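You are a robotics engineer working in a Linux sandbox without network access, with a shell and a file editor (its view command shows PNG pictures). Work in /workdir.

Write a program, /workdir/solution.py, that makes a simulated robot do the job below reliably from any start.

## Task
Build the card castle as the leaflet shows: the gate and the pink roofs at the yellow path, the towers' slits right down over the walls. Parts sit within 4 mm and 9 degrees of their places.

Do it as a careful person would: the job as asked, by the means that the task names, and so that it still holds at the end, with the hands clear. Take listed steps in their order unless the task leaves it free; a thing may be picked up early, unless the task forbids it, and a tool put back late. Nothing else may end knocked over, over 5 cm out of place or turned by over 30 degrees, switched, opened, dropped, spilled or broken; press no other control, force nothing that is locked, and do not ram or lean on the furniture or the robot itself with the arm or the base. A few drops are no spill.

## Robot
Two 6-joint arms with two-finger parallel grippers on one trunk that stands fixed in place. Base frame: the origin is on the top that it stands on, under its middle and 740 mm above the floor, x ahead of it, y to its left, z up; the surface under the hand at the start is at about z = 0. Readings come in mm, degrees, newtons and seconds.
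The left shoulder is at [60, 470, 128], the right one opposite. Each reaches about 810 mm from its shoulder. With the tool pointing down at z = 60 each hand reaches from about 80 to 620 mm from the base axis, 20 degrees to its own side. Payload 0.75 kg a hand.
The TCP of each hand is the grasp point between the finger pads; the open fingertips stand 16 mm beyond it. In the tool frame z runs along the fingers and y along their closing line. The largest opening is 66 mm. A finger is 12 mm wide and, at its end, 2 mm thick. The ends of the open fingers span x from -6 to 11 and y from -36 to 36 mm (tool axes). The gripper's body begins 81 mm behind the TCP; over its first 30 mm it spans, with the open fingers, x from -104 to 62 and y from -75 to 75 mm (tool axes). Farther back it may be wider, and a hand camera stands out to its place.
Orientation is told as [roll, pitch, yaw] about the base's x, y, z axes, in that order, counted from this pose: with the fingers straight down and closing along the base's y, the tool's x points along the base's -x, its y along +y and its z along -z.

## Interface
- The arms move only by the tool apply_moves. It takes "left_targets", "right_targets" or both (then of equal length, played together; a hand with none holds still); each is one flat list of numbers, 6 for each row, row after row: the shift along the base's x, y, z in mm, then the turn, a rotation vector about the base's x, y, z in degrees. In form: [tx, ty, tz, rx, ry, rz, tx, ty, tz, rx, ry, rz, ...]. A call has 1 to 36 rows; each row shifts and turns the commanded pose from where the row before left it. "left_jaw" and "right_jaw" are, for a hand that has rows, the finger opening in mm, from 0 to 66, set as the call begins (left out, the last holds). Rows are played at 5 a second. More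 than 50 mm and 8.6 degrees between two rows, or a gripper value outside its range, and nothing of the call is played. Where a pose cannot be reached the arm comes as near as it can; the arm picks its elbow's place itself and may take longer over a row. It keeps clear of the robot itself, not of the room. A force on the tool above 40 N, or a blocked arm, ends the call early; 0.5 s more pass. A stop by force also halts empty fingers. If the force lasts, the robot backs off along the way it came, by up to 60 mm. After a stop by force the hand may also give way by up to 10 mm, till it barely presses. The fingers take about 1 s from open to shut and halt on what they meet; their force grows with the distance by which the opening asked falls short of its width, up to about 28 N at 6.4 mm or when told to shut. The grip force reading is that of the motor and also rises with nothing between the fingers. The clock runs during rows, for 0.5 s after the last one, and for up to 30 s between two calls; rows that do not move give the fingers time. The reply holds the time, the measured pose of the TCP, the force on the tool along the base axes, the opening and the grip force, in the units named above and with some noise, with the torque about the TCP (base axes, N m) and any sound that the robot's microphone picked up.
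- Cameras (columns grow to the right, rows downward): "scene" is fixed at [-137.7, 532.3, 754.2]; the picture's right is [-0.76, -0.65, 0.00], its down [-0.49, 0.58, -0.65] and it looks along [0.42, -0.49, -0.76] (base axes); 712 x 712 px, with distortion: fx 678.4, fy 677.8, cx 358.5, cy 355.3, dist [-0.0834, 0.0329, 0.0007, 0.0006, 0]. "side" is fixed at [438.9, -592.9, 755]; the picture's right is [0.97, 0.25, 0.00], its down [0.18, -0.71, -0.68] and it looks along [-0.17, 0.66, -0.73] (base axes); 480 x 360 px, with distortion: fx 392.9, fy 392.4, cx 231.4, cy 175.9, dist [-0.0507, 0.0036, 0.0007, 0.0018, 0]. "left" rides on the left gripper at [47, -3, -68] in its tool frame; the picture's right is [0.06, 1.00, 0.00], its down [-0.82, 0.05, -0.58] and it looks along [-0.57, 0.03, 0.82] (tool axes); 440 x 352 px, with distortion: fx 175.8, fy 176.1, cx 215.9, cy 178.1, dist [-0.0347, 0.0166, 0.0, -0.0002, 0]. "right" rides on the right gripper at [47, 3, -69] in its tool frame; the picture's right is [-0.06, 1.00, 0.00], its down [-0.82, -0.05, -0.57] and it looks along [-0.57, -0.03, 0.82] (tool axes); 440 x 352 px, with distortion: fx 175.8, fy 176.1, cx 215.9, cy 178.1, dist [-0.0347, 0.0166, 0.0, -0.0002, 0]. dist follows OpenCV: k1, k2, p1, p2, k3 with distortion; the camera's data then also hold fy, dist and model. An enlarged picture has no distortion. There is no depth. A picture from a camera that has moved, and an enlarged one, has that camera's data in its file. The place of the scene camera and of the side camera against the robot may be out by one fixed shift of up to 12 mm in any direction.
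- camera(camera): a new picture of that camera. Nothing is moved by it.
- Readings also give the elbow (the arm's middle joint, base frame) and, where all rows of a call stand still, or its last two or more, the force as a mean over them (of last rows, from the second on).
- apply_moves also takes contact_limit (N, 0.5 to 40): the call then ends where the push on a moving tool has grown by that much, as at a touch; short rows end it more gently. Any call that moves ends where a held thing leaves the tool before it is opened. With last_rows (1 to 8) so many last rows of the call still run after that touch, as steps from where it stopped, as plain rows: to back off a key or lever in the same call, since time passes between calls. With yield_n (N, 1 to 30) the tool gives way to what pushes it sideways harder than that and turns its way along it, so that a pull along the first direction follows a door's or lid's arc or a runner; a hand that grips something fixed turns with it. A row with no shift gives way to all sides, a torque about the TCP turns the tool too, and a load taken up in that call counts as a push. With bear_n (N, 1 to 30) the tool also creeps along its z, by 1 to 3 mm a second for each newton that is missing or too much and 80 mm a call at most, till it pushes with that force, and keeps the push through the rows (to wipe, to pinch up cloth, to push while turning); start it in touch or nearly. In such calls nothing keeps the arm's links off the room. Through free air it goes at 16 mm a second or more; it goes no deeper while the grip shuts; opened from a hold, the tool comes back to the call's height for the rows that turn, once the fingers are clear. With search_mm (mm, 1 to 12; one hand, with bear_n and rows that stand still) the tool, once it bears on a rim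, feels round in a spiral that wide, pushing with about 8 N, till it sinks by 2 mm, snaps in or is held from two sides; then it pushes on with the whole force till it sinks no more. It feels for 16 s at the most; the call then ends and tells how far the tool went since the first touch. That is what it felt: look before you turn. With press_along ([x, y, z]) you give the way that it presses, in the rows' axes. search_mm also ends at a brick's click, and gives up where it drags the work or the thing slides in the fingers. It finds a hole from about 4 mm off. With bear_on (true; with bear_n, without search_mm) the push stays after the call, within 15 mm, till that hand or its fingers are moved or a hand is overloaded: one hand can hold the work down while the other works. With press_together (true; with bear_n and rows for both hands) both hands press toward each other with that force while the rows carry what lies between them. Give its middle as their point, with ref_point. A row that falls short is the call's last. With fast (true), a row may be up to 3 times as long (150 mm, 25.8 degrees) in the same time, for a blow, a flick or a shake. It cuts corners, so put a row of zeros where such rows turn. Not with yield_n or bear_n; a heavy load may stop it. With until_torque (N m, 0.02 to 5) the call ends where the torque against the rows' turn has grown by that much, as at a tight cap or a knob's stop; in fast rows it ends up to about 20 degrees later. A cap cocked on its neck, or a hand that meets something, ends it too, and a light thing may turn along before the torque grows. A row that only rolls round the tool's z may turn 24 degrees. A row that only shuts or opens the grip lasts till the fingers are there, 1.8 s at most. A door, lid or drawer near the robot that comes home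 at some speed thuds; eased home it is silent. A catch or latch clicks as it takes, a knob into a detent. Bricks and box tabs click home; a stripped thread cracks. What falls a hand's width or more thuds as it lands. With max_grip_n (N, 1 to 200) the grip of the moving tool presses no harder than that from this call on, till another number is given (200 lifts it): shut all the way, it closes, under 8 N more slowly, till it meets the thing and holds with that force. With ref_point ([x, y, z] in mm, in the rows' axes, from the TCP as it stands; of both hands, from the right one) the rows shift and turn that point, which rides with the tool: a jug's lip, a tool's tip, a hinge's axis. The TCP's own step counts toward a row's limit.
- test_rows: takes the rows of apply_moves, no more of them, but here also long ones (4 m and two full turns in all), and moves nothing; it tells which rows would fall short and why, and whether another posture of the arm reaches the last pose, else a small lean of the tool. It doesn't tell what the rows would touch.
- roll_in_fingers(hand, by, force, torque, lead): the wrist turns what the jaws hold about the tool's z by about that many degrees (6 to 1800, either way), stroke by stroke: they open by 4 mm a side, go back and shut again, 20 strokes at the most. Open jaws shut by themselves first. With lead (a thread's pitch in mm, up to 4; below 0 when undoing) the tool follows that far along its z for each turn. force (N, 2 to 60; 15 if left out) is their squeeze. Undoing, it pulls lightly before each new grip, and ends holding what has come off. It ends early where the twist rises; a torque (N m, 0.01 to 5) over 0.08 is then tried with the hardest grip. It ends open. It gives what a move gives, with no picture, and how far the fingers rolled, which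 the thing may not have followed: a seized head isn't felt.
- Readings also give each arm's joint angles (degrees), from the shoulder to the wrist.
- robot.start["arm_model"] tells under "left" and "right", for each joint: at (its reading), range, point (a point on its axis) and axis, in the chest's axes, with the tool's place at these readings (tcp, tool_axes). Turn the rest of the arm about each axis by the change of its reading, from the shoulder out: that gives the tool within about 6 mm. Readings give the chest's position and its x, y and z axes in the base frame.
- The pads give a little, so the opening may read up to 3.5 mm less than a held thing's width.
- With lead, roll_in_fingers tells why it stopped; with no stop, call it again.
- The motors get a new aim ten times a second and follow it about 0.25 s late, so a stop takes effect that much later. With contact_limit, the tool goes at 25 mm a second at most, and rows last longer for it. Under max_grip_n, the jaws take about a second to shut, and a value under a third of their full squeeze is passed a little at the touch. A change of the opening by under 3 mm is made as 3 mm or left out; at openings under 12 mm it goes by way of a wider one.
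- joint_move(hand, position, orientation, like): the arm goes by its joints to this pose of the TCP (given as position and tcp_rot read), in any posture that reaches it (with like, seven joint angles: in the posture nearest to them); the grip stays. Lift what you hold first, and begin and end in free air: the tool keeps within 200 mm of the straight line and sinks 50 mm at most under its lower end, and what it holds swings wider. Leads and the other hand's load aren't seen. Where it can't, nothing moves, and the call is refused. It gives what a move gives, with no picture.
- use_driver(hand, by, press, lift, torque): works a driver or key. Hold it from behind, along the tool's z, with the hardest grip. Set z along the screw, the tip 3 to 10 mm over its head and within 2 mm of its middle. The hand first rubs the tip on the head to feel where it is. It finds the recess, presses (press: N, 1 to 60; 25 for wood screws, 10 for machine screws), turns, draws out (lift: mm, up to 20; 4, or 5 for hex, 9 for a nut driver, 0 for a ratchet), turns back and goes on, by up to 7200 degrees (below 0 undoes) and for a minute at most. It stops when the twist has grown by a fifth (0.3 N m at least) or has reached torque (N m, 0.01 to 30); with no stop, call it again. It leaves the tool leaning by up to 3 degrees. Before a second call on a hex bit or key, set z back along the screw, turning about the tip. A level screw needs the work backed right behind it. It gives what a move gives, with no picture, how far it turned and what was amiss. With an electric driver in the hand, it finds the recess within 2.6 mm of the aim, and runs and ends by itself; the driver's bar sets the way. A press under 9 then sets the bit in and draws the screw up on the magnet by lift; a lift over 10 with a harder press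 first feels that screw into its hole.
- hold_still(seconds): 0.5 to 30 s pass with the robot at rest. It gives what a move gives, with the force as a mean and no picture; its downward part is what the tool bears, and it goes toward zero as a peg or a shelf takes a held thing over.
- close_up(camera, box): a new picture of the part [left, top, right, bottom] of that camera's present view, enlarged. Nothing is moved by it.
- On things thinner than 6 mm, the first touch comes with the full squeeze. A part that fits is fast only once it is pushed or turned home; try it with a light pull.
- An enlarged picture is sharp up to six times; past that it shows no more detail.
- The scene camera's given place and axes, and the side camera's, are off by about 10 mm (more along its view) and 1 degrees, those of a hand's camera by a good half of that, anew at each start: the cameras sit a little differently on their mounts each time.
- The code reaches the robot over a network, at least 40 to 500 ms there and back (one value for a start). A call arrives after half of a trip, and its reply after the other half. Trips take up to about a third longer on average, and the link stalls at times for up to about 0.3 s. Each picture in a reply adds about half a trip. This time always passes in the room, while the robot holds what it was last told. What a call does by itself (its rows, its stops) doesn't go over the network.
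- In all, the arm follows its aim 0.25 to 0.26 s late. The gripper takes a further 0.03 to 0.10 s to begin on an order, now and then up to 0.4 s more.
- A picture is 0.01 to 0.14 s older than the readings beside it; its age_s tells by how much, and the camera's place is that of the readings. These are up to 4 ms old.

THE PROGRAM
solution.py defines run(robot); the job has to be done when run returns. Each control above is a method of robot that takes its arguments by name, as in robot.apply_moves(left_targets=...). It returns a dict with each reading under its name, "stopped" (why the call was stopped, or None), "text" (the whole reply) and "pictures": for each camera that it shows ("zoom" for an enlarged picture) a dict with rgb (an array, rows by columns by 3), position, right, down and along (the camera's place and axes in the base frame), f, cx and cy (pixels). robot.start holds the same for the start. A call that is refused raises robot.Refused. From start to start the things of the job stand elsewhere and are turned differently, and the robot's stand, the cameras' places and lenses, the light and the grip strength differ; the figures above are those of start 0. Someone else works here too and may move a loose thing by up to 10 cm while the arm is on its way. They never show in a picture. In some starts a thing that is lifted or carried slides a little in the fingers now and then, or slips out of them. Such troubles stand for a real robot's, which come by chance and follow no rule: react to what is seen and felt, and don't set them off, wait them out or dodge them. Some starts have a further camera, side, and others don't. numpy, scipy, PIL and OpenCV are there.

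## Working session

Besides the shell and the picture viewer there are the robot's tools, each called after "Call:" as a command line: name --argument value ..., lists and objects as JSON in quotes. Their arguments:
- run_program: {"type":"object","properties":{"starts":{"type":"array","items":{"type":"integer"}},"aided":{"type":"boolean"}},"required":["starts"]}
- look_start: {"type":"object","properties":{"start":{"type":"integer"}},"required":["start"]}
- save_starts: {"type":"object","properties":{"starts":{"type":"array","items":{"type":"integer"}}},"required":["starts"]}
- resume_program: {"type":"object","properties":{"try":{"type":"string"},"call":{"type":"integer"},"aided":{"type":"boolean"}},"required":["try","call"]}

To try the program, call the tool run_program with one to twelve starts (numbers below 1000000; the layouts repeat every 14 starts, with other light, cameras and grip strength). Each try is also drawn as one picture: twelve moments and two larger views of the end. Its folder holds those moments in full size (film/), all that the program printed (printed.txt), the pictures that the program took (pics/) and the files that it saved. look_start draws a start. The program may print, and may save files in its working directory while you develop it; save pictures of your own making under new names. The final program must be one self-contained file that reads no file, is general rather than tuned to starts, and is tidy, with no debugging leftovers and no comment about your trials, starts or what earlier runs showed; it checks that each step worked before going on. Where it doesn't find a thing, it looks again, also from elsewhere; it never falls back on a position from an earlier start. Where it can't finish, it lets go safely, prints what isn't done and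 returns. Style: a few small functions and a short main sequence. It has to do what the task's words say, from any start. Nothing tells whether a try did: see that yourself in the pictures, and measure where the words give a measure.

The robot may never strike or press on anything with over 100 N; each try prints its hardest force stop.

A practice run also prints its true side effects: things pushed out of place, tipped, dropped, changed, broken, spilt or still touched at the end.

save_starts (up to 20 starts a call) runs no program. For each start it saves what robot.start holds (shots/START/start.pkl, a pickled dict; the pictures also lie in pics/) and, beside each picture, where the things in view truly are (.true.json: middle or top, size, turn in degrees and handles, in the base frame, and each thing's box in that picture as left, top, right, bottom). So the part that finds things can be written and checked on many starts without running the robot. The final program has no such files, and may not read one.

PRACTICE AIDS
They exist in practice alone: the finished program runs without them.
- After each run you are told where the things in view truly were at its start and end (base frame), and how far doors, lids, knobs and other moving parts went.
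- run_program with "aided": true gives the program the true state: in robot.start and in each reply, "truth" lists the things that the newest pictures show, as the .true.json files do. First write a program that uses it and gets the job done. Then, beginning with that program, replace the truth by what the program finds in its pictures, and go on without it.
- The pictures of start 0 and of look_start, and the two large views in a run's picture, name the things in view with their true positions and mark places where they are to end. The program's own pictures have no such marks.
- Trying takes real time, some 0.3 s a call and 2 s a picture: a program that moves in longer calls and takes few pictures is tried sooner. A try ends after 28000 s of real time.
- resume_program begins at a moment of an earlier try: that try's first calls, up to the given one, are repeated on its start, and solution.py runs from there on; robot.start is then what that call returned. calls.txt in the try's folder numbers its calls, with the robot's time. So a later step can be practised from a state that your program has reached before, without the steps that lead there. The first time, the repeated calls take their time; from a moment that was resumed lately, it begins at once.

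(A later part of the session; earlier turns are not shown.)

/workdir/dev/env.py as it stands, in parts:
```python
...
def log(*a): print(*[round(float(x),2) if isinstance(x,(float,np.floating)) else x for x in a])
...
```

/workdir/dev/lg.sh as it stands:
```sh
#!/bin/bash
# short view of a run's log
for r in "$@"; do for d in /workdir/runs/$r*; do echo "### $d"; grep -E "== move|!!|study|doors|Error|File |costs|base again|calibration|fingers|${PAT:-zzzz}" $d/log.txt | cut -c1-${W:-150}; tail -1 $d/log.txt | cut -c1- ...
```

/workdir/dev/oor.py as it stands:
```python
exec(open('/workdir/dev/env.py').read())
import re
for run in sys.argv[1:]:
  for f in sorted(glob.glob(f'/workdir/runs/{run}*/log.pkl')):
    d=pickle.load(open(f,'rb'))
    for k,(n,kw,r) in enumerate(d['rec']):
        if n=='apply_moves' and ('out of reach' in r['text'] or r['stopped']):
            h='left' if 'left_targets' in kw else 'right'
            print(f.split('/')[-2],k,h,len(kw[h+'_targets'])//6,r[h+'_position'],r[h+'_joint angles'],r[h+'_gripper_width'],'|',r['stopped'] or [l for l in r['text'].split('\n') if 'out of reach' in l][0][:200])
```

Call:
run_program --starts '[20,12,3,1,10,11,7,6]' --aided true

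```text
start 20: the program ran to its end; ended at 1322 s after 636 calls; force stops 0; side effects: none; picture: runs/045_start20/film.png
truly, at the start (base frame, mm): castle base middle [166.0, 26.0, 10.0], turned -90.0 degrees; gate wall middle [74.0, 264.0, 38.0], turned -90.0 degrees; slit tower middle [217.0, 312.0, 54.0], turned 156.0 degrees; pink tower roof middle [21.0, -148.0, 39.0], turned -84.0 degrees; castle wall middle [119.0, 264.0, 38.0], turned -90.0 degrees; slit tower middle [209.0, 192.0, 54.0], turned -135.0 degrees; pink tower roof middle [141.0, -248.0, 39.0], turned 82.0 degrees; castle wall middle [164.0, 264.0, 38.0], turned -90.0 degrees; slit tower middle [258.0, -146.0, 54.0], turned 157.0 degrees; blue tower roof middle [16.0, -285.0, 36.0], turned 112.0 degrees; castle wall middle [29.0, 265.0, 38.0], turned -90.0 degrees; slit tower middle [256.0, -259.0, 54.0], turned -142.0 degrees; blue tower roof middle [153.0, -163.0, 39.0], turned 82.0 degrees; coin chute middle [330.0, -645.0, 46.0], turned -180.0 degrees; wall board middle [144.0, 264.0, 10.0], turned -90.0 degrees; tower board middle [147.0, -205.0, 3.0], turned -98.0 degrees
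truly, at the end (base frame, mm): castle base middle [166.0, 26.0, 10.0], turned -90.0 degrees; gate wall middle [97.0, 26.0, 44.0], turned -90.0 degrees; slit tower middle [217.0, 312.0, 54.0], turned 156.0 degrees; pink tower roof middle [21.0, -148.0, 39.0], turned -84.0 degrees; castle wall middle [167.0, 90.0, 44.0], turned 0.0 degrees; slit tower middle [209.0, 192.0, 54.0], turned -135.0 degrees; pink tower roof middle [141.0, -248.0, 39.0], turned 82.0 degrees; castle wall middle [231.0, 26.0, 44.0], turned -90.0 degrees; slit tower middle [258.0, -146.0, 54.0], turned 157.0 degrees; blue tower roof middle [16.0, -285.0, 36.0], turned 112.0 degrees; castle wall middle [166.0, -44.0, 44.0], turned 180.0 degrees; slit tower middle [256.0, -259.0, 54.0], turned -142.0 degrees; blue tower roof middle [153.0, -163.0, 39.0], turned 82.0 degrees; castle leaflet middle [455.0, 47.0, 133.0], turned -78.0 degrees; wall board middle [144.0, 264.0, 10.0], turned -90.0 degrees; tower board middle [147.0, -205.0, 3.0], turned -98.0 degrees
Looking again: dropped.
Looking again: dropped.
Looking again: dropped.
Looking again: there is no free way.
enough built

start 12: the program ran to its end; ended at 871 s after 367 calls; force stops 0; side effects: none; picture: runs/045_start12/film.png
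truly, at the start (base frame, mm): castle base middle [160.0, 20.0, 10.0], turned -90.0 degrees; gate wall middle [51.0, 239.0, 38.0], turned -85.0 degrees; slit tower middle [228.0, 409.0, 22.0], turned -163.0 degrees; pink tower roof middle [44.0, -112.0, 36.0], turned 4.0 degrees; castle wall middle [95.0, 243.0, 38.0], turned -85.0 degrees; slit tower middle [227.0, 173.0, 54.0], turned 120.0 degrees; pink tower roof middle [125.0, -253.0, 39.0], turned 90.0 degrees; castle wall middle [140.0, 247.0, 38.0], turned -85.0 degrees; slit tower middle [198.0, -82.0, 34.0], turned 173.0 degrees; blue tower roof middle [4.0, -257.0, 39.0], turned -32.0 degrees; castle wall middle [6.0, 235.0, 38.0], turned -85.0 degrees; slit tower middle [251.0, -370.0, 22.0], turned 22.0 degrees; blue tower roof middle [125.0, -167.0, 39.0], turned 90.0 degrees; coin chute middle [330.0, -645.0, 46.0], turned 180.0 degrees; tower board middle [125.0, -210.0, 3.0], turned -90.0 degrees; castle leaflet middle [432.0, 4.0, 133.0], turned -105.0 degrees
truly, at the end (base frame, mm): castle base middle [160.0, 20.0, 10.0], turned -90.0 degrees; gate wall middle [95.0, 20.0, 44.0], turned -90.0 degrees; slit tower middle [228.0, 409.0, 22.0], turned -163.0 degrees; pink tower roof middle [44.0, -112.0, 36.0], turned 4.0 degrees; castle wall middle [225.0, 20.0, 44.0], turned -90.0 degrees; slit tower middle [227.0, 173.0, 54.0], turned 120.0 degrees; pink tower roof middle [125.0, -253.0, 39.0], turned 90.0 degrees; castle wall middle [160.0, 81.0, 44.0], turned 0.0 degrees; slit tower middle [351.0, 393.0, 48.0], turned -61.0 degrees; blue tower roof middle [4.0, -257.0, 39.0], turned -32.0 degrees; castle wall middle [159.0, -45.0, 44.0], turned 0.0 degrees; slit tower middle [251.0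, -370.0, 22.0], turned 22.0 degrees; blue tower roof middle [125.0, -167.0, 39.0], turned 90.0 degrees; castle leaflet middle [432.0, 4.0, 133.0], turned -105.0 degrees; tower board middle [125.0, -210.0, 3.0], turned -90.0 degrees; wall board middle [120.0, 245.0, 10.0], turned -85.0 degrees
Looking again: dropped.
enough built

start 3: the program ran to its end; ended at 731 s after 403 calls; force stops 0; side effects: none; picture: runs/045_start3/film.png
truly, at the start (base frame, mm): castle base middle [201.0, -26.0, 10.0], turned -92.0 degrees; gate wall middle [44.0, 218.0, 38.0], turned -93.0 degrees; slit tower middle [201.0, 281.0, 54.0], turned -106.0 degrees; pink tower roof middle [36.0, -179.0, 39.0], turned -73.0 degrees; castle wall middle [89.0, 216.0, 38.0], turned -93.0 degrees; slit tower middle [209.0, 144.0, 54.0], turned 170.0 degrees; pink tower roof middle [142.0, -301.0, 39.0], turned 83.0 degrees; castle wall middle [134.0, 214.0, 38.0], turned -93.0 degrees; slit tower middle [248.0, -195.0, 54.0], turned 52.0 degrees; blue tower roof middle [26.0, -288.0, 39.0], turned -60.0 degrees; castle wall middle [-1.0, 220.0, 38.0], turned -93.0 degrees; slit tower middle [273.0, -325.0, 54.0], turned 22.0 degrees; blue tower roof middle [152.0, -215.0, 39.0], turned 83.0 degrees; tower board middle [147.0, -258.0, 3.0], turned -97.0 degrees; coin chute middle [330.0, -695.0, 46.0], turned -180.0 degrees; castle leaflet middle [443.0, -65.0, 133.0], turned -90.0 degrees
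truly, at the end (base frame, mm): castle base middle [201.0, -26.0, 10.0], turned -92.0 degrees; gate wall middle [136.0, -24.0, 44.0], turned -92.0 degrees; slit tower middle [201.0, 281.0, 54.0], turned -106.0 degrees; pink tower roof middle [36.0, -179.0, 39.0], turned -73.0 degrees; castle wall middle [203.0, 39.0, 44.0], turned -2.0 degrees; slit tower middle [209.0, 144.0, 54.0], turned 170.0 degrees; pink tower roof middle [142.0, -301.0, 39.0], turned 83.0 degrees; castle wall middle [266.0, -27.0, 44.0], turned -92.0 degrees; slit tower middle [248.0, -195.0, 54.0], turned 52.0 degrees; blue tower roof middle [26.0, -288.0, 39.0], turned -60.0 degrees; castle wall middle [199.0, -92.0, 44.0], turned -2.0 degrees; slit tower middle [273.0, -325.0, 54.0], turned 22.0 degrees; blue tower roof middle [152.0, -215.0, 39.0], turned 83.0 degrees; castle leaflet middle [443.0, -65.0, 133.0], turned -90.0 degrees; tower board middle [147.0, -258.0, 3.0], turned -97.0 degrees; wall board middle [114.0, 215.0, 10.0], turned -93.0 degrees
Looking again: dropped.
enough built

start 1: the program ran to its end; ended at 1492 s after 720 calls; force stops 0; side effects: none; picture: runs/045_start1/film.png
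truly, at the start (base frame, mm): castle base middle [210.0, -4.0, 10.0], turned -92.0 degrees; gate wall middle [55.0, 200.0, 38.0], turned -90.0 degrees; slit tower middle [239.0, 270.0, 54.0], turned -45.0 degrees; pink tower roof middle [44.0, -201.0, 39.0], turned 79.0 degrees; castle wall middle [100.0, 200.0, 38.0], turned -90.0 degrees; slit tower middle [257.0, 141.0, 54.0], turned 93.0 degrees; pink tower roof middle [153.0, -305.0, 39.0], turned -18.0 degrees; castle wall middle [145.0, 200.0, 38.0], turned -90.0 degrees; slit tower middle [309.0, -152.0, 22.0], turned 158.0 degrees; blue tower roof middle [28.0, -286.0, 39.0], turned 79.0 degrees; castle wall middle [10.0, 200.0, 38.0], turned -90.0 degrees; slit tower middle [307.0, -313.0, 44.0], turned -93.0 degrees; blue tower roof middle [133.0, -218.0, 39.0], turned 79.0 degrees; coin chute middle [330.0, -695.0, 46.0], turned 180.0 degrees; tower board middle [125.0, -260.0, 3.0], turned -101.0 degrees; castle leaflet middle [443.0, -105.0, 133.0], turned -94.0 degrees
truly, at the end (base frame, mm): castle base middle [210.0, -4.0, 10.0], turned -92.0 degrees; gate wall middle [141.0, -3.0, 44.0], turned -92.0 degrees; slit tower middle [239.0, 270.0, 54.0], turned -45.0 degrees; pink tower roof middle [44.0, -201.0, 39.0], turned 79.0 degrees; castle wall middle [276.0, -6.0, 44.0], turned -92.0 degrees; slit tower middle [257.0, 141.0, 54.0], turned 93.0 degrees; pink tower roof middle [153.0, -305.0, 39.0], turned -18.0 degrees; castle wall middle [212.0, 60.0, 44.0], turned -2.0 degrees; slit tower middle [309.0, -152.0, 22.0], turned 158.0 degrees; blue tower roof middle [28.0, -286.0, 39.0], turned 79.0 degrees; castle wall middle [208.0, -69.0, 44.0], turned -2.0 degrees; slit tower middle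 [307.0, -313.0, 44.0], turned -93.0 degrees; blue tower roof middle [133.0, -218.0, 39.0], turned 79.0 degrees; castle leaflet middle [443.0, -105.0, 133.0], turned -94.0 degrees; tower board middle [125.0, -260.0, 3.0], turned -101.0 degrees; wall board middle [125.0, 200.0, 10.0], turned -90.0 degrees
Looking again: dropped.
Looking again: dropped.
Looking again: there is nowhere to put the wall.
Looking again: the wall isn't in the fingers.
Looking again: dropped.
enough built

start 10: the program ran to its end; ended at 2775 s after 1357 calls; force stops 0; side effects: none; picture: runs/045_start10/film.png
truly, at the start (base frame, mm): castle base middle [184.0, -7.0, 10.0], turned -91.0 degrees; gate wall middle [87.0, 215.0, 38.0], turned -94.0 degrees; slit tower middle [236.0, 273.0, 54.0], turned 144.0 degrees; pink tower roof middle [0.0, -174.0, 36.0], turned -8.0 degrees; castle wall middle [132.0, 211.0, 38.0], turned -94.0 degrees; slit tower middle [217.0, 152.0, 54.0], turned -13.0 degrees; pink tower roof middle [145.0, -345.0, 39.0], turned -26.0 degrees; castle wall middle [177.0, 208.0, 38.0], turned -94.0 degrees; slit tower middle [224.0, -122.0, 31.0], turned 7.0 degrees; blue tower roof middle [14.0, -282.0, 39.0], turned 0.0 degrees; castle wall middle [42.0, 218.0, 38.0], turned -94.0 degrees; slit tower middle [226.0, -305.0, 54.0], turned -118.0 degrees; blue tower roof middle [148.0, -222.0, 39.0], turned 85.0 degrees; castle leaflet middle [461.0, -93.0, 133.0], turned -96.0 degrees; tower board middle [144.0, -264.0, 3.0], turned -95.0 degrees; wall board middle [157.0, 210.0, 10.0], turned -94.0 degrees
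truly, at the end (base frame, mm): castle base middle [183.0, -7.0, 10.0], turned -92.0 degrees; gate wall middle [119.0, -5.0, 44.0], turned -92.0 degrees; slit tower middle [233.0, 273.0, 54.0], turned 144.0 degrees; pink tower roof middle [0.0, -174.0, 36.0], turned -8.0 degrees; castle wall middle [182.0, -73.0, 44.0], turned -2.0 degrees; slit tower middle [249.0, 442.0, 22.0], turned 157.0 degrees; pink tower roof middle [145.0, -345.0, 39.0], turned -26.0 degrees; castle wall middle [244.0, -9.0, 44.0], turned -92.0 degrees; slit tower middle [328.0, 402.0, 48.0], turned 31.0 degrees; blue tower roof middle [14.0, -282.0, 39.0], turned 0.0 degrees; castle wall middle [185.0, 53.0, 44.0], turned -2.0 degrees; slit tower middle [226.0, -305.0, 54.0], turned -118.0 degrees; blue tower roof middle [148.0, -222.0, 39.0], turned 85.0 degrees; tower board middle [144.0, -264.0, 3.0], turned -95.0 degrees; coin chute middle [330.0, -695.0, 46.0], turned -180.0 degrees; wall board middle [155.0, 210.0, 10.0], turned -94.0 degrees
Looking again: dropped.
Looking again: stopped in row 2 (left hand): the held thing left the tool; the commanded pose is now the measured one.
Looking again: dropped.
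Looking again: dropped.
Looking again: a wall isn't where it was.
Looking again: a wall isn't where it was.
Looking again: the wall has slipped.
Looking again: stopped in row 7 (right hand): the held thing left the tool; the commanded pose is now the measured one.
Looking again: a wall isn't where it was.
Looking again: dropped.
Looking again: out of reach.
enough built

start 11: the program ran to its end; ended at 966 s after 563 calls; force stops 0; side effects: none; picture: runs/045_start11/film.png
truly, at the start (base frame, mm): castle base middle [173.0, -42.0, 10.0], turned 85.0 degrees; gate wall middle [38.0, 201.0, 38.0], turned -90.0 degrees; slit tower middle [190.0, 285.0, 54.0], turned 29.0 degrees; pink tower roof middle [7.0, -256.0, 39.0], turned -172.0 degrees; castle wall middle [83.0, 202.0, 38.0], turned -90.0 degrees; slit tower middle [204.0, 160.0, 54.0], turned 110.0 degrees; pink tower roof middle [104.0, -298.0, 39.0], turned 89.0 degrees; castle wall middle [128.0, 202.0, 38.0], turned -90.0 degrees; slit tower middle [212.0, -204.0, 54.0], turned -147.0 degrees; blue tower roof middle [2.0, -330.0, 39.0], turned 5.0 degrees; castle wall middle [-7.0, 201.0, 38.0], turned -90.0 degrees; slit tower middle [168.0, -290.0, 54.0], turned -5.0 degrees; blue tower roof middle [105.0, -212.0, 39.0], turned 89.0 degrees; coin chute middle [330.0, -695.0, 46.0], turned -180.0 degrees; tower board middle [104.0, -255.0, 3.0], turned -91.0 degrees; wall board middle [108.0, 202.0, 10.0], turned -90.0 degrees
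truly, at the end (base frame, mm): castle base middle [173.0, -42.0, 10.0], turned 85.0 degrees; gate wall middle [237.0, -48.0, 44.0], turned -95.0 degrees; slit tower middle [190.0, 285.0, 54.0], turned 29.0 degrees; pink tower roof middle [7.0, -256.0, 39.0], turned -172.0 degrees; castle wall middle [178.0, 23.0, 44.0], turned -5.0 degrees; slit tower middle [204.0, 160.0, 54.0], turned 110.0 degrees; pink tower roof middle [104.0, -298.0, 39.0], turned 89.0 degrees; castle wall middle [167.0, -107.0, 44.0], turned -5.0 degrees; slit tower middle [212.0, -204.0, 54.0], turned -147.0 degrees; blue tower roof middle [2.0, -330.0, 39.0], turned 5.0 degrees; castle wall middle [108.0, -38.0, 44.0], turned -95.0 degrees; slit tower middle [168.0, -290.0, 54.0], turned -5.0 degrees; blue tower roof middle [105.0, -212.0, 39.0], turned 89.0 degrees; castle leaflet middle [422.0, -80.0, 133.0], turned -86.0 degrees; tower board middle [104.0, -255.0, 3.0], turned -91.0 degrees; wall board middle [108.0, 202.0, 10.0], turned -89.0 degrees
Looking again: dropped.
Looking again: dropped.
Looking again: dropped.
enough built

start 7: the program ran to its end; ended at 829 s after 448 calls; force stops 0; side effects: none; picture: runs/045_start7/film.png
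truly, at the start (base frame, mm): castle base middle [192.0, 28.0, 10.0], turned 79.0 degrees; gate wall middle [245.0, -200.0, 38.0], turned 90.0 degrees; slit tower middle [101.0, -330.0, 48.0], turned 141.0 degrees; pink tower roof middle [299.0, 231.0, 39.0], turned -49.0 degrees; castle wall middle [200.0, -200.0, 38.0], turned 90.0 degrees; slit tower middle [37.0, -135.0, 54.0], turned -165.0 degrees; pink tower roof middle [178.0, 326.0, 39.0], turned 26.0 degrees; castle wall middle [155.0, -200.0, 38.0], turned 90.0 degrees; slit tower middle [43.0, 233.0, 54.0], turned -164.0 degrees; blue tower roof middle [284.0, 319.0, 39.0], turned 40.0 degrees; castle wall middle [290.0, -200.0, 38.0], turned 90.0 degrees; slit tower middle [-42.0, 274.0, 22.0], turned -97.0 degrees; blue tower roof middle [171.0, 227.0, 39.0], turned -92.0 degrees; tower board middle [173.0, 270.0, 3.0], turned 88.0 degrees; wall board middle [175.0, -200.0, 10.0], turned 90.0 degrees
truly, at the end (base frame, mm): castle base middle [192.0, 28.0, 10.0], turned 79.0 degrees; gate wall middle [256.0, 15.0, 44.0], turned 79.0 degrees; slit tower middle [101.0, -330.0, 48.0], turned 141.0 degrees; pink tower roof middle [299.0, 231.0, 39.0], turned -49.0 degrees; castle wall middle [205.0, 96.0, 44.0], turned -11.0 degrees; slit tower middle [37.0, -135.0, 54.0], turned -165.0 degrees; pink tower roof middle [178.0, 326.0, 39.0], turned 26.0 degrees; castle wall middle [179.0, -35.0, 44.0], turned -11.0 degrees; slit tower middle [43.0, 233.0, 54.0], turned -164.0 degrees; blue tower roof middle [284.0, 319.0, 39.0], turned 40.0 degrees; castle wall middle [124.0, 42.0, 44.0], turned 79.0 degrees; slit tower middle [-42.0, 274.0, 22.0], turned -97.0 degrees; blue tower roof middle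 [171.0, 227.0, 39.0], turned -92.0 degrees; tower board middle [173.0, 270.0, 3.0], turned 88.0 degrees; wall board middle [175.0, -200.0, 10.0], turned 90.0 degrees
Looking again: dropped.
Looking again: dropped.
enough built

start 6: the program ran to its end; ended at 1207 s after 581 calls; force stops 0; side effects: none; picture: runs/045_start6/film.png
truly, at the start (base frame, mm): castle base middle [166.0, 26.0, 10.0], turned -90.0 degrees; gate wall middle [74.0, 264.0, 38.0], turned -90.0 degrees; slit tower middle [217.0, 312.0, 54.0], turned 156.0 degrees; pink tower roof middle [20.0, -148.0, 39.0], turned -84.0 degrees; castle wall middle [119.0, 264.0, 38.0], turned -90.0 degrees; slit tower middle [209.0, 192.0, 54.0], turned -135.0 degrees; pink tower roof middle [140.0, -248.0, 39.0], turned 82.0 degrees; castle wall middle [164.0, 264.0, 38.0], turned -90.0 degrees; slit tower middle [258.0, -146.0, 54.0], turned 157.0 degrees; blue tower roof middle [16.0, -285.0, 36.0], turned 112.0 degrees; castle wall middle [29.0, 265.0, 38.0], turned -90.0 degrees; slit tower middle [256.0, -259.0, 54.0], turned -142.0 degrees; blue tower roof middle [153.0, -163.0, 39.0], turned 82.0 degrees; tower board middle [147.0, -205.0, 3.0], turned -98.0 degrees; coin chute middle [330.0, -645.0, 46.0], turned 180.0 degrees; wall board middle [144.0, 264.0, 10.0], turned -90.0 degrees
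truly, at the end (base frame, mm): castle base middle [166.0, 28.0, 10.0], turned -91.0 degrees; gate wall middle [101.0, 27.0, 44.0], turned 89.0 degrees; slit tower middle [217.0, 312.0, 54.0], turned 156.0 degrees; pink tower roof middle [20.0, -148.0, 39.0], turned -84.0 degrees; castle wall middle [231.0, 28.0, 44.0], turned -91.0 degrees; slit tower middle [361.0, 394.0, 48.0], turned -163.0 degrees; pink tower roof middle [140.0, -248.0, 39.0], turned 82.0 degrees; castle wall middle [167.0, 88.0, 44.0], turned -1.0 degrees; slit tower middle [258.0, -146.0, 54.0], turned 157.0 degrees; blue tower roof middle [16.0, -285.0, 36.0], turned 112.0 degrees; castle wall middle [165.0, -36.0, 44.0], turned 179.0 degrees; slit tower middle [256.0, -259.0, 54.0], turned -142.0 degrees; blue tower roof middle [153.0, -163.0, 39.0], turned 82.0 degrees; castle leaflet middle [455.0, 47.0, 133.0], turned -78.0 degrees; wall board middle [144.0, 264.0, 10.0], turned -90.0 degrees; tower board middle [147.0, -205.0, 3.0], turned -98.0 degrees
Looking again: dropped.
Looking again: dropped.
Looking again: there is nowhere to put the wall.
enough built
```

```bash
cd /workdir; PAT="gripped|barred" W=135 dev/lg.sh 045_start20 045_start1/ 045_start10 045_start6 | grep -v -E "calibration|fingers (left|right)|costs|study tower|doors|base again"
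```

```text
### /workdir/runs/045_start20
  293 study wall [ 67. 263.  39.] [ 1.39 -1.18 -0.6  -0.49 -1.98  0.26] 0.93 #0 #1 #2
  356 == move gate [ 67. 263.  39.] 0 [96. 26. 12.] left 1.73 -40.0 130
  363 gripped 32.3 6.4 [ 0.88  0.23  0.62  0.11  0.07 -0.29]
  369 !! DROP gate [ 93.73  25.41 127.42] 0.76
  370 !! TROUBLE dropped 146
  442 study wall [93. 26. 44.] [-0.43  0.64 -0.14  0.23  0.25  0.22] 0.82 #24 #25 #26
  445 == move wall [111. 264.  39.] 3 [161.  91.  12.] left 1.46 -30.0 209
  451 gripped 32.3 6.5 [0.96 0.53 0.89 0.06 0.05 0.03]
  458 !! DROP wall [150.64 186.16 161.47] 0.4
  459 !! TROUBLE dropped 225
  610 study wall [131. 171.  11.] [ 0.21 -0.28 -1.23 -0.07  0.59 -0.18] 0.97 #38 #39 #40
  625 == move wall [131. 171.  11.] None [323. 419.  -1.] left 17.58 -105.0 286
  633 gripped 32.7 4.4 [ 0.57 -0.61  3.33  0.05 -0.02 -0.2 ]
  669 study wall [335. 391.   3.] [-1.48  0.56  4.97  0.3  -0.06  0.17] 0.98 #45 #46 #47
  673 == move wall [156. 265.  38.] 2 [226.  26.  12.] left 1.47 -5.0 319
  684 gripped 32.7 3.5 [ 0.11 -0.03  0.48  0.05  0.05 -0.03]
  707 == move wall [ 21. 264.  41.] 3 [160.  90.  13.] left 2.21 -35.0 359
  712 gripped 32.3 6.9 [ 0.25 -0.4   0.36  0.   -0.11 -0.31]
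  717 !! DROP wall [152.58  98.97 105.61] 0.78
  718 !! TROUBLE dropped 376
  804 study wall [152. 137.  10.] [ 0.22 -0.18 -2.11  0.53 -0.18  0.25] 0.89 #87 #88 #89
  819 == move wall [335. 391.   3.] None [262. 450.  -1.] left 5.07 -20.0 437
  828 gripped 47.9 8.6 [ 0.79  0.29 -0.5  -0.08 -0.19 -0.28]
  852 study wall [287. 432.   4.] [-0.51 -0.09  5.48  0.   -0.17 -0.27] 0.97 #94 #95 #96
  858 == move wall [152. 137.  10.] None [331. 287.  -1.] left 14.46 -73.43 472
  870 gripped 55.1 6.1 [ 1.53 -3.58 -0.85 -0.61 -0.36 -0.25]
  884 !! TROUBLE there is no free way 499
  930 == move wall [324. 318.  -1.] 1 [161. -39.  12.] left 11.38 -65.0 554
  942 gripped 32.3 12.2 [-1.74  0.75  1.14  0.35  0.27 -0.63]
  971 == move wall [287. 432.   4.] 3 [160.  90.  13.] left 21.36 45.0 597
  981 gripped 32.3 8.2 [ 0.    0.65 -0.78  0.19 -0.03 -0.11]
 1003    built gate 0 [-0.11  0.82  0.13  8.8  -0.11 -0.01] ([97.0, 26.0, 44.0], -90.0, 9)
### /workdir/runs/045_start1/calls.txt
### /workdir/runs/045_start1/film
### /workdir/runs/045_start1/film.png
### /workdir/runs/045_start1/log.pkl
### /workdir/runs/045_start1/log.txt
### /workdir/runs/045_start1/pics
### /workdir/runs/045_start1/printed.txt
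### /workdir/runs/045_start1/solution.py
### /workdir/runs/045_start10
  301 study wall [ 88. 212.  39.] [ 0.37 -1.33 -0.28 -0.96 -0.46  0.27] 0.91 #0 #1 #2
  394 == move tower [ 221. -126.   31.] None [330. 396.   0.] left 1.14 -35.0 129
  399 gripped 42.9 5.9 [-0.05 -0.47  1.48 -0.17  0.3   0.11]
  428 == move gate [ 88. 212.  39.] 0 [116.  -7.  12.] left 1.39 -40.0 161
  436 gripped 32.8 3.6 [ 1.63  0.65  0.82  0.08 -0.22 -0.27]
  441 !! DROP gate [119.02  79.84 129.39] 0.55
  442 !! TROUBLE dropped 178
  546 study wall [77. 87. 12.] [ 58.04  -8.16  14.08  24.27 174.04   6.04] 0.92 #36 #37 #38
  559 == move gate [77. 87. 12.] None [325. 198.   2.] left 25.83 -140.0 239
  570 gripped 33.3 5.2 [ 0.29 -0.43 -1.64 -0.49 -0.41 -1.01]
  609 !! TROUBLE stopped in row 2 (left hand): the held thing left the tool; the commanded pose is now the measured one 259
  711 study wall [344. 224.   4.] [ 0.8  -0.51 -0.15 -0.1  -0.27  0.08] 0.84 #46 #47 #48
  714 == move gate [344. 224.   4.] 0 [116.  -7.  12.] left 7.21 -50.0 320
  723 gripped 32.5 8.3 [-1.47  0.43  1.45 -0.02  0.28 -0.11]
  763 == move wall [132. 209.  39.] 3 [184.  54.  13.] left 0.67 -30.0 361
  769 gripped 32.5 7.7 [ 0.37 -0.37  1.78  0.14  0.09  0.3 ]
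  773 !! DROP wall [141.21 188.39 152.09] 0.3
  774 !! TROUBLE dropped 377
  868 study wall [130. 168.  21.] [ 0.56 -0.84  0.42 -0.02 -0.07 -0.1 ] 0.95 #81 #82 #83
  870 == move wall [ 42. 215.  40.] 3 [184.  55.  12.] left 1.9 -30.0 438
  876 gripped 32.5 8.2 [-0.14  0.11  0.23  0.15  0.04 -0.25]
  899 == move wall [176. 203.  38.] 2 [246. -13.  12.] left 2.3 -5.0 478
  905 gripped 32.5 7.6 [ 0.94  0.25  0.76 -0.12 -0.   -0.18]
  911 !! DROP wall [217.7   91.13 162.94] 0.51
  912 !! TROUBLE dropped 496
  972 == move wall [251. 177.  39.] 2 [246. -12.  11.] left 1.89 -25.0 551
  977 !! TROUBLE a wall isn't where it was 553
 1030 study wall [250. 176.  39.] [ -4.14   0.66  64.02  60.32 168.13  -0.46] 0.84 #128 #129 #130
 1043 == move wall [130. 168.  21.] None [349. 139.  -1.] left 6.74 -93.43 616
 1050 gripped 48.1 8.3 [ 1.31 -0.67  3.07  0.18  0.02 -0.14]
 1072 study wall [335. 168.   4.] [-1.46 -0.51  4.26  0.2   4.2  -0.07] 0.99 #135 #136 #137
 1090 == move wall [335. 168.   4.] None [349. 268.  -1.] left 5.01 -10.0 651
 1093 !! TROUBLE a wall isn't where it was 655
 1170 study wall [385. 197.   0.] [ 1.15 -0.34  0.27 -0.54 -0.26  0.06] 0.93 #147 #148 #149
 1173 == move wall [385. 197.   0.] 1 [179. -75.  12.] left 18.59 60.0 716
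 1180 gripped 32.5 7.8 [-0.52  0.49 -0.41 -0.    0.35 -0.28]
 1193 !! TROUBLE the wall has slipped 732
 1278 study wall [196. -32.  17.] [-0.01  0.46 -0.69 -0.44 -0.04 -0.09] 0.97 #164 #165 #166
 1286 == move wall [196. -32.  17.] None [ 249. -485.   -1.] right 3.82 -83.43 796
 1292 gripped 48.1 5.2 [-0.53 -4.69  0.9  -0.37  0.64 -0.21]
 1293 !! TROUBLE stopped in row 7 (right hand): the held thing left the tool; the commanded pose is now the measured one 809
 1341 study wall [193. -31.  17.] [-1.34  2.31 -1.37 -0.32  0.14  1.95] 0.98 #179 #180 #181
 1350 == move wall [193. -31.  17.] None [ 356. -493.   -1.] right 5.05 0.0 872
 1356 gripped 48.1 8.0 [-0.17 -1.91  1.53  0.11 -0.07  0.26]
 1380 study wall [ 347. -462.    1.] [-1.17 -0.12  2.23  0.24  0.26 -0.9 ] 0.95 #186 #187 #188
 1381 == move wall [ 347. -462.    1.] 1 [179. -75.  11.] right 7.54 -60.0 905
 1390 gripped 32.8 4.4 [ 0.14  0.72 -0.42  0.5   0.24 -0.08]
 1417 == move wall [250. 176.  39.] None [364. 304.  -1.] left 22.52 130.0 947
 1424 !! TROUBLE a wall isn't where it was 953
 1497 study wall [231. 180.   8.] [ 1.46 -0.25  0.46 -0.51  0.29 -0.14] 0.98 #228 #229 #230
 1508 == move wall [231. 180.   8.] None [339. 172.  -1.] left 4.42 -73.43 1022
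 1523 gripped 54.5 5.2 [-1.05  1.07 -2.86  0.2  -0.1   0.27]
 1548 study wall [335. 205.   4.] [-0.7   0.65  5.4  -0.08  4.18  0.68] 0.92 #238 #239 #240
 1551 == move wall [335. 205.   4.] None [366. 162.  -1.] left 4.58 -73.43 1062
 1560 gripped 48.4 6.3 [-0.52  5.71  0.28  0.7   0.55 -0.38]
 1579 study wall [355. 193.   1.] [ 1.37  0.88  2.1  -0.16  0.47  0.91] 0.92 #245 #246 #247
 1582 == move wall [355. 193.   1.] None [342. 197.  -1.] left 4.33 -73.43 1100
 1592 gripped 48.1 4.9 [-0.62  0.33 -0.23 -0.04 -0.61  0.18]
 1611 study wall [336. 228.   4.] [ 0.06  0.34  5.43  0.09  4.03 -0.  ] 0.94 #252 #253 #254
 1614 == move wall [336. 228.   4.] None [333. 218.  -1.] left 4.18 -10.0 1138
 1623 gripped 54.5 7.0 [-0.14  2.75 -0.19  0.5   0.89  0.01]
 1627 !! DROP wall [324.82 249.78 120.87] 0.39
 1628 !! TROUBLE dropped 1161
 1692 study wall [322. 247.   5.] [ 0.79 -0.47 -0.41  0.54 -0.07  0.04] 0.92 #270 #271 #272
 1705 == move tower [ 85. 134.  30.] None [270. 482.  22.] left 22.12 -135.0 1230
 1714 gripped 42.9 5.3 [-1.7  -0.79  1.42 -0.05  0.12  0.13]
 1749 == move wall [322. 247.   5.] 2 [246. -13.  11.] left 12.23 -50.0 1264
 1756 gripped 32.5 7.7 [-2.31  1.79  0.36  0.61  0.53  0.01]
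 1778 !! TROUBLE out of reach 1306
 1812 stock [('blue roof', ([ 143., -224.,   40.]), 1, None), ('blue roof', ([  10., -284.,   40.]),
### /workdir/runs/045_start6
  341 == move gate [ 66. 264.  40.] 0 [96. 26. 12.] left 1.73 -40.0 124
  347 gripped 32.6 6.7 [ 0.11  0.06  1.63 -0.04 -0.2   0.22]
  352 !! DROP gate [101.5   93.82 139.66] 0.52
  353 !! TROUBLE dropped 139
  451 study wall [159. 162.   7.] [ 0.54 -1.39  0.02  0.18  0.3  -0.06] 0.85 #18 #19 #20
  544 == move tower [220. 204.  54.] None [354. 396.   0.] left 0.02 -20.0 208
  552 gripped 43.2 4.8 [ 1.22 -0.32  1.24 -0.16  0.02  0.36]
  583 == move gate [159. 162.   7.] 0 [96. 26. 12.] left 11.24 -80.0 241
  591 gripped 32.6 6.7 [-1.59  0.16  2.03  0.34  0.18 -0.03]
  651 == move wall [111. 264.  39.] 2 [226.  25.  14.] left 0.06 -25.0 287
  657 gripped 32.6 6.2 [ 0.45 -0.44  1.4  -0.04 -0.07 -0.12]
  685 == move wall [156. 265.  39.] 3 [160.  90.  14.] left 2.22 -25.0 325
  692 gripped 32.6 7.2 [1.43 0.58 1.54 0.01 0.14 0.1 ]
  713 == move wall [ 22. 264.  42.] 1 [160. -40.  14.] left 4.85 -40.0 364
  719 gripped 32.6 5.7 [ 0.91 -0.53  0.84 -0.2  -0.35 -0.21]
  725 !! DROP wall [151.92 -16.87 209.47] 0.63
  726 !! TROUBLE dropped 379
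  805 study wall [153. -52.  20.] [ 0.15 -0.4  -0.34  0.82  0.39  0.03] 0.97 #130 #131 #132
  810 == move wall [153. -52.  20.] None [ 285. -432.   -1.] right 8.14 -30.0 442
  820 gripped 54.4 6.7 [-0.67 -1.02  0.24  0.52 -0.08  0.29]
  835 !! TROUBLE there is nowhere to put the wall 463
  915 study wall [ 286. -432.   40.] [-1.53 -0.83  0.75  0.29 -0.09  0.06] 0.21 #146 #147 #148
  949 study wall [ 306. -456.    4.] [ 0.21  0.32  0.24 -0.04 -0.   -0.09] 1.0 #149 #150 #151
  951 == move wall [ 306. -456.    4.] 1 [161. -37.  12.] right 10.23 -50.0 544
  961 gripped 32.6 6.9 [ 1.81 -0.51 -1.21 -0.5  -0.22 -0.07]
  984    built gate 0 [ 0.55  0.28  0.15 -0.23  0.4  -0.05] ([101.0, 27.0, 44.0], 89.0, 0)grep: /workdir/runs/045_start1/calls.txt/log.txt: Not a directory
tail: cannot open '/workdir/runs/045_start1/calls.txt/log.txt' for reading: Not a directory
grep: /workdir/runs/045_start1/film/log.txt: No such file or directory
tail: cannot open '/workdir/runs/045_start1/film/log.txt' for reading: No such file or directory
grep: /workdir/runs/045_start1/film.png/log.txt: Not a directory
tail: cannot open '/workdir/runs/045_start1/film.png/log.txt' for reading: Not a directory
grep: /workdir/runs/045_start1/log.pkl/log.txt: Not a directory
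tail: cannot open '/workdir/runs/045_start1/log.pkl/log.txt' for reading: Not a directory
grep: /workdir/runs/045_start1/log.txt/log.txt: Not a directory
tail: cannot open '/workdir/runs/045_start1/log.txt/log.txt' for reading: Not a directory
grep: /workdir/runs/045_start1/pics/log.txt: No such file or directory
tail: cannot open '/workdir/runs/045_start1/pics/log.txt' for reading: No such file or directory
grep: /workdir/runs/045_start1/printed.txt/log.txt: Not a directory
tail: cannot open '/workdir/runs/045_start1/printed.txt/log.txt' for reading: Not a directory
grep: /workdir/runs/045_start1/solution.py/log.txt: Not a directory
tail: cannot open '/workdir/runs/045_start1/solution.py/log.txt' for reading: Not a directory
```

```bash
cd /workdir; cat > dev/lg.sh <<'EOF'
#!/bin/bash
# short view of a run's log; NNN_startS or NNN
for r in "$@"; do for d in $( [ -d /workdir/runs/$r ] && echo /workdir/runs/$r || echo /workdir/runs/$r*); do echo "### $d"; grep -E "== move|!!|Error|File |${PAT:-zzzz}" $d/log.txt | cut -c1-${W:-150}; tail -1 $d/log.txt | cut -c1-100; done; done
EOF
PAT="refit|gripped|insert" W=130 dev/lg.sh 045_start10 | sed -n '/1173 == move/,/1193 !!/p;/1749 == move/,/1778 !!/p'; python3 dev/oor.py 045_start10 | cut -c1-250;  PAT="gripped|study wall" W=130 dev/lg.sh 045_start1
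```

```text
 1173 == move wall [385. 197.   0.] 1 [179. -75.  12.] left 18.59 60.0 716
 1174 refit wall [ 0.03  0.22 -0.22  0.   -0.01  0.  ] 0.83 [225] #150
 1177 refit wall [ 0.23  0.17 -0.27 -0.01 -0.04  0.  ] 0.79 [165] #151
 1180 gripped 32.5 7.8 [-0.52  0.49 -0.41 -0.    0.35 -0.28]
 1182 refit wall [ 0.96 -0.81  0.27 -0.3  -0.14 -0.09] 0.95 [135] #152
 1193 refit wall [ -0.19 -27.07  14.06 -27.39  -0.77  -2.27] 0.29 [39] #153
 1193 !! TROUBLE the wall has slipped 732
 1749 == move wall [322. 247.   5.] 2 [246. -13.  11.] left 12.23 -50.0 1264
 1751 refit wall [ 0.29  0.95  0.44 -0.07 -0.25 -0.07] 0.87 [161] #282
 1753 refit wall [ 0.04 -0.3  -0.36  0.01 -0.09  0.02] 0.91 [162] #283
 1756 gripped 32.5 7.7 [-2.31  1.79  0.36  0.61  0.53  0.01]
 1758 refit wall [ 1.59 -1.15  0.14 -0.02  0.03 -0.83] 0.91 [172] #284
 1764 refit wall [-0.29  0.04 -0.12 -0.   -0.    0.07] 0.88 [147] #285
 1765 refit wall [ 0.44  0.13  0.32 -0.13  0.29 -0.22] 0.51 [70] #288
 1765   insert 20 [ 4.86 -5.32 11.93 -0.95 -0.9   0.58] 0
 1767 refit wall [ 3.18 -0.62 -0.45 -1.09 -2.62  0.74] 0.83 [124] #290
 1767   insert 16 [-2.09  0.28  1.7   0.79  2.3  -0.5 ] -1
 1769 refit wall [ 0.95  0.08  0.65  0.6  -1.11 -0.82] 0.91 [126] #292
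 1769   insert 12 [-1.43  0.62  0.09 -0.82  1.04  0.18] 0
 1770 refit wall [ 0.2   0.01  0.11  0.03 -0.24  0.05] 0.93 [127] #294
 1770   insert 12 [-0.61 -0.01 -2.29 -0.07  0.07  0.37] -2
 1771 refit wall [ 0.    0.09 -0.02  0.05  0.05 -0.12] 0.95 [105] #296
 1771   insert 8 [ 2.12 -0.14 -0.69  0.09 -0.31 -0.02] -2
 1772 refit wall [-0.08  0.01  0.05 -0.03  0.11 -0.01] 0.97 [91] #298
 1772   insert 5 [-0.51  0.   -0.83 -0.02 -0.21 -0.08] 0
 1774 refit wall [-0.11  0.04  0.09 -0.01  0.18 -0.13] 0.91 [58] #300
 1774   insert 2 [-0.19 -1.34 -0.73 -0.2  -0.09  0.34] -1
 1775 refit wall [ 0.07 -0.05  0.11 -0.02  0.14 -0.16] 0.91 [75] #302
 1775   insert 0 [-0.5  -0.12 -1.72 -0.01  0.03  0.19] -1
 1776 refit wall [ 1.09  0.01  0.16 -0.22 -0.79  0.49] 0.9 [95] #304
 1776   insert 0 [ 0.56 -0.47 -0.12  0.29  0.45 -0.48] 2
 1778 !! TROUBLE out of reach 1306
045_start10 258 left 2 [368.9, 242.5, 26.6] [56.8, 34.0, 0.0, 96.6, -42.2, 85.9, 144.0] 13.3 | stopped in row 2 (left hand): the held thing left the tool; the commanded pose is now the measured one
045_start10 732 left 36 [182.6, -51.1, 92.9] [69.8, 17.8, 0.0, 113.2, 109.9, 20.2, 56.6] 0.9 | stopped in row 1 (left hand): the held thing left the tool; the commanded pose is now the measured one
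045_start10 808 right 7 [243.5, -23.4, 54.9] [61.4, 32.8, 0.0, 76.9, 15.7, 75.3, -117.0] 29.9 | stopped in row 7 (right hand): the held thing left the tool; the commanded pose is now the measured one
045_start10 1304 left 4 [261.5, 14.1, 100.0] [52.7, 64.0, 0.0, 23.5, 45.6, 125.4, -112.8] 39.4 | left hand out of reach, approached as far as the arm can: row 2 (row 2: joint 5 at its end (1 is at the shoulder); short by 7.0 mm and 0.0 degrees)
### /workdir/runs/045_start1
  373 == move gate [ 51. 201.  39.] 0 [142.  -1.  12.] left 1.22 -40.0 123
  379 gripped 32.6 5.8 [-0.29  0.42  0.42  0.16 -0.24 -0.06]
  383 !! DROP gate [ 57.37 188.02 129.98] 0.08
  384 !! TROUBLE dropped 138
  456 study wall [ 58. 188.  53.] [ 3.82 -0.45 13.88 -0.9   0.99  0.55] 0.9 #18 #19 #20
  458 == move gate [ 58. 188.  53.] 0 [142.  -1.  12.] left 2.09 -40.0 199
  464 gripped 32.6 5.5 [ 0.14 -0.89  0.46 -0.05 -0.1   0.  ]
  507 == move wall [ 96. 201.  38.] 3 [207.  59.  11.] left 0.5 -30.0 238
  513 gripped 32.6 5.9 [ 0.46 -0.41  0.46  0.05  0.13  0.05]
  519 !! DROP wall [184.05  87.63 114.26] 0.73
  520 !! TROUBLE dropped 253
  658 study wall [181.  72.  20.] [-0.15 -0.18 -1.14 -0.49  0.38 -0.04] 0.99 #56 #57 #58
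  672 == move wall [181.  72.  20.] None [266. 471.   2.] left 5.76 23.43 316
  682 gripped 48.0 6.7 [-0.46 -0.66  3.58 -0.28  0.11  0.06]
  703 !! TROUBLE there is nowhere to put the wall 332
  824 study wall [182.  74.  21.] [ 0.04  0.1  -0.59  0.32  0.2  -0.16] 0.99 #70 #71 #72
  827 == move wall [182.  74.  21.] 1 [205. -68.  12.] left 16.67 -70.0 414
  835 gripped 0.0 18.9 [ 0.39 -0.83  4.61 -0.05  0.   -0.5 ]
  837 !! TROUBLE the wall isn't in the fingers 428
  915 study wall [186.  77.  20.] [ 0.07  0.01 -0.79  0.77  0.43 -0.24] 0.99 #83 #84 #85
  916 == move wall [186.  77.  20.] 2 [272.  -5.  12.] right 6.88 -40.0 490
  926 gripped 32.6 5.8 [-0.6   0.98  0.87  0.2   0.14  0.27]
  953 == move wall [141. 201.  38.] 3 [207.  60.  12.] left 1.88 -20.0 533
  959 gripped 32.6 5.0 [-0.13 -0.27  1.53 -0.02  0.15 -0.32]
  984 == move wall [  5. 201.  39.] 1 [203. -71.  12.] left 2.95 -40.0 571
  990 gripped 32.6 5.1 [ 1.58 -0.09  1.35  0.02 -0.37  0.13]
  995 !! DROP wall [ 84.3   94.97 115.12] 0.25
  996 !! TROUBLE dropped 587
 1072 study wall [58. 87.  6.] [ 51.61  27.6   -3.7  -77.5  150.45  11.87] 0.98 #152 #153 #154
 1078 == move wall [58. 87.  6.] None [299. 358.   2.] left 24.17 -140.0 648
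 1089 gripped 33.9 4.0 [ 1.17  2.2   0.58  0.27  0.   -0.5 ]
 1123 study wall [294. 391.   2.] [-0.28  0.62  0.9  -0.05  0.07 -0.04] 0.94 #159 #160 #161
 1124 == move wall [294. 391.   2.] 1 [205. -68.  12.] left 8.08 -45.0 684
 1131 gripped 32.6 5.9 [-0.57  1.53 -1.01  0.4   0.24 -0.48]
 1153    built gate 0 [ 0.59  0.98 -0.01  8.86  0.47  0.01] ([141.0, -3.0, 44.0], -92.0, 9)
```

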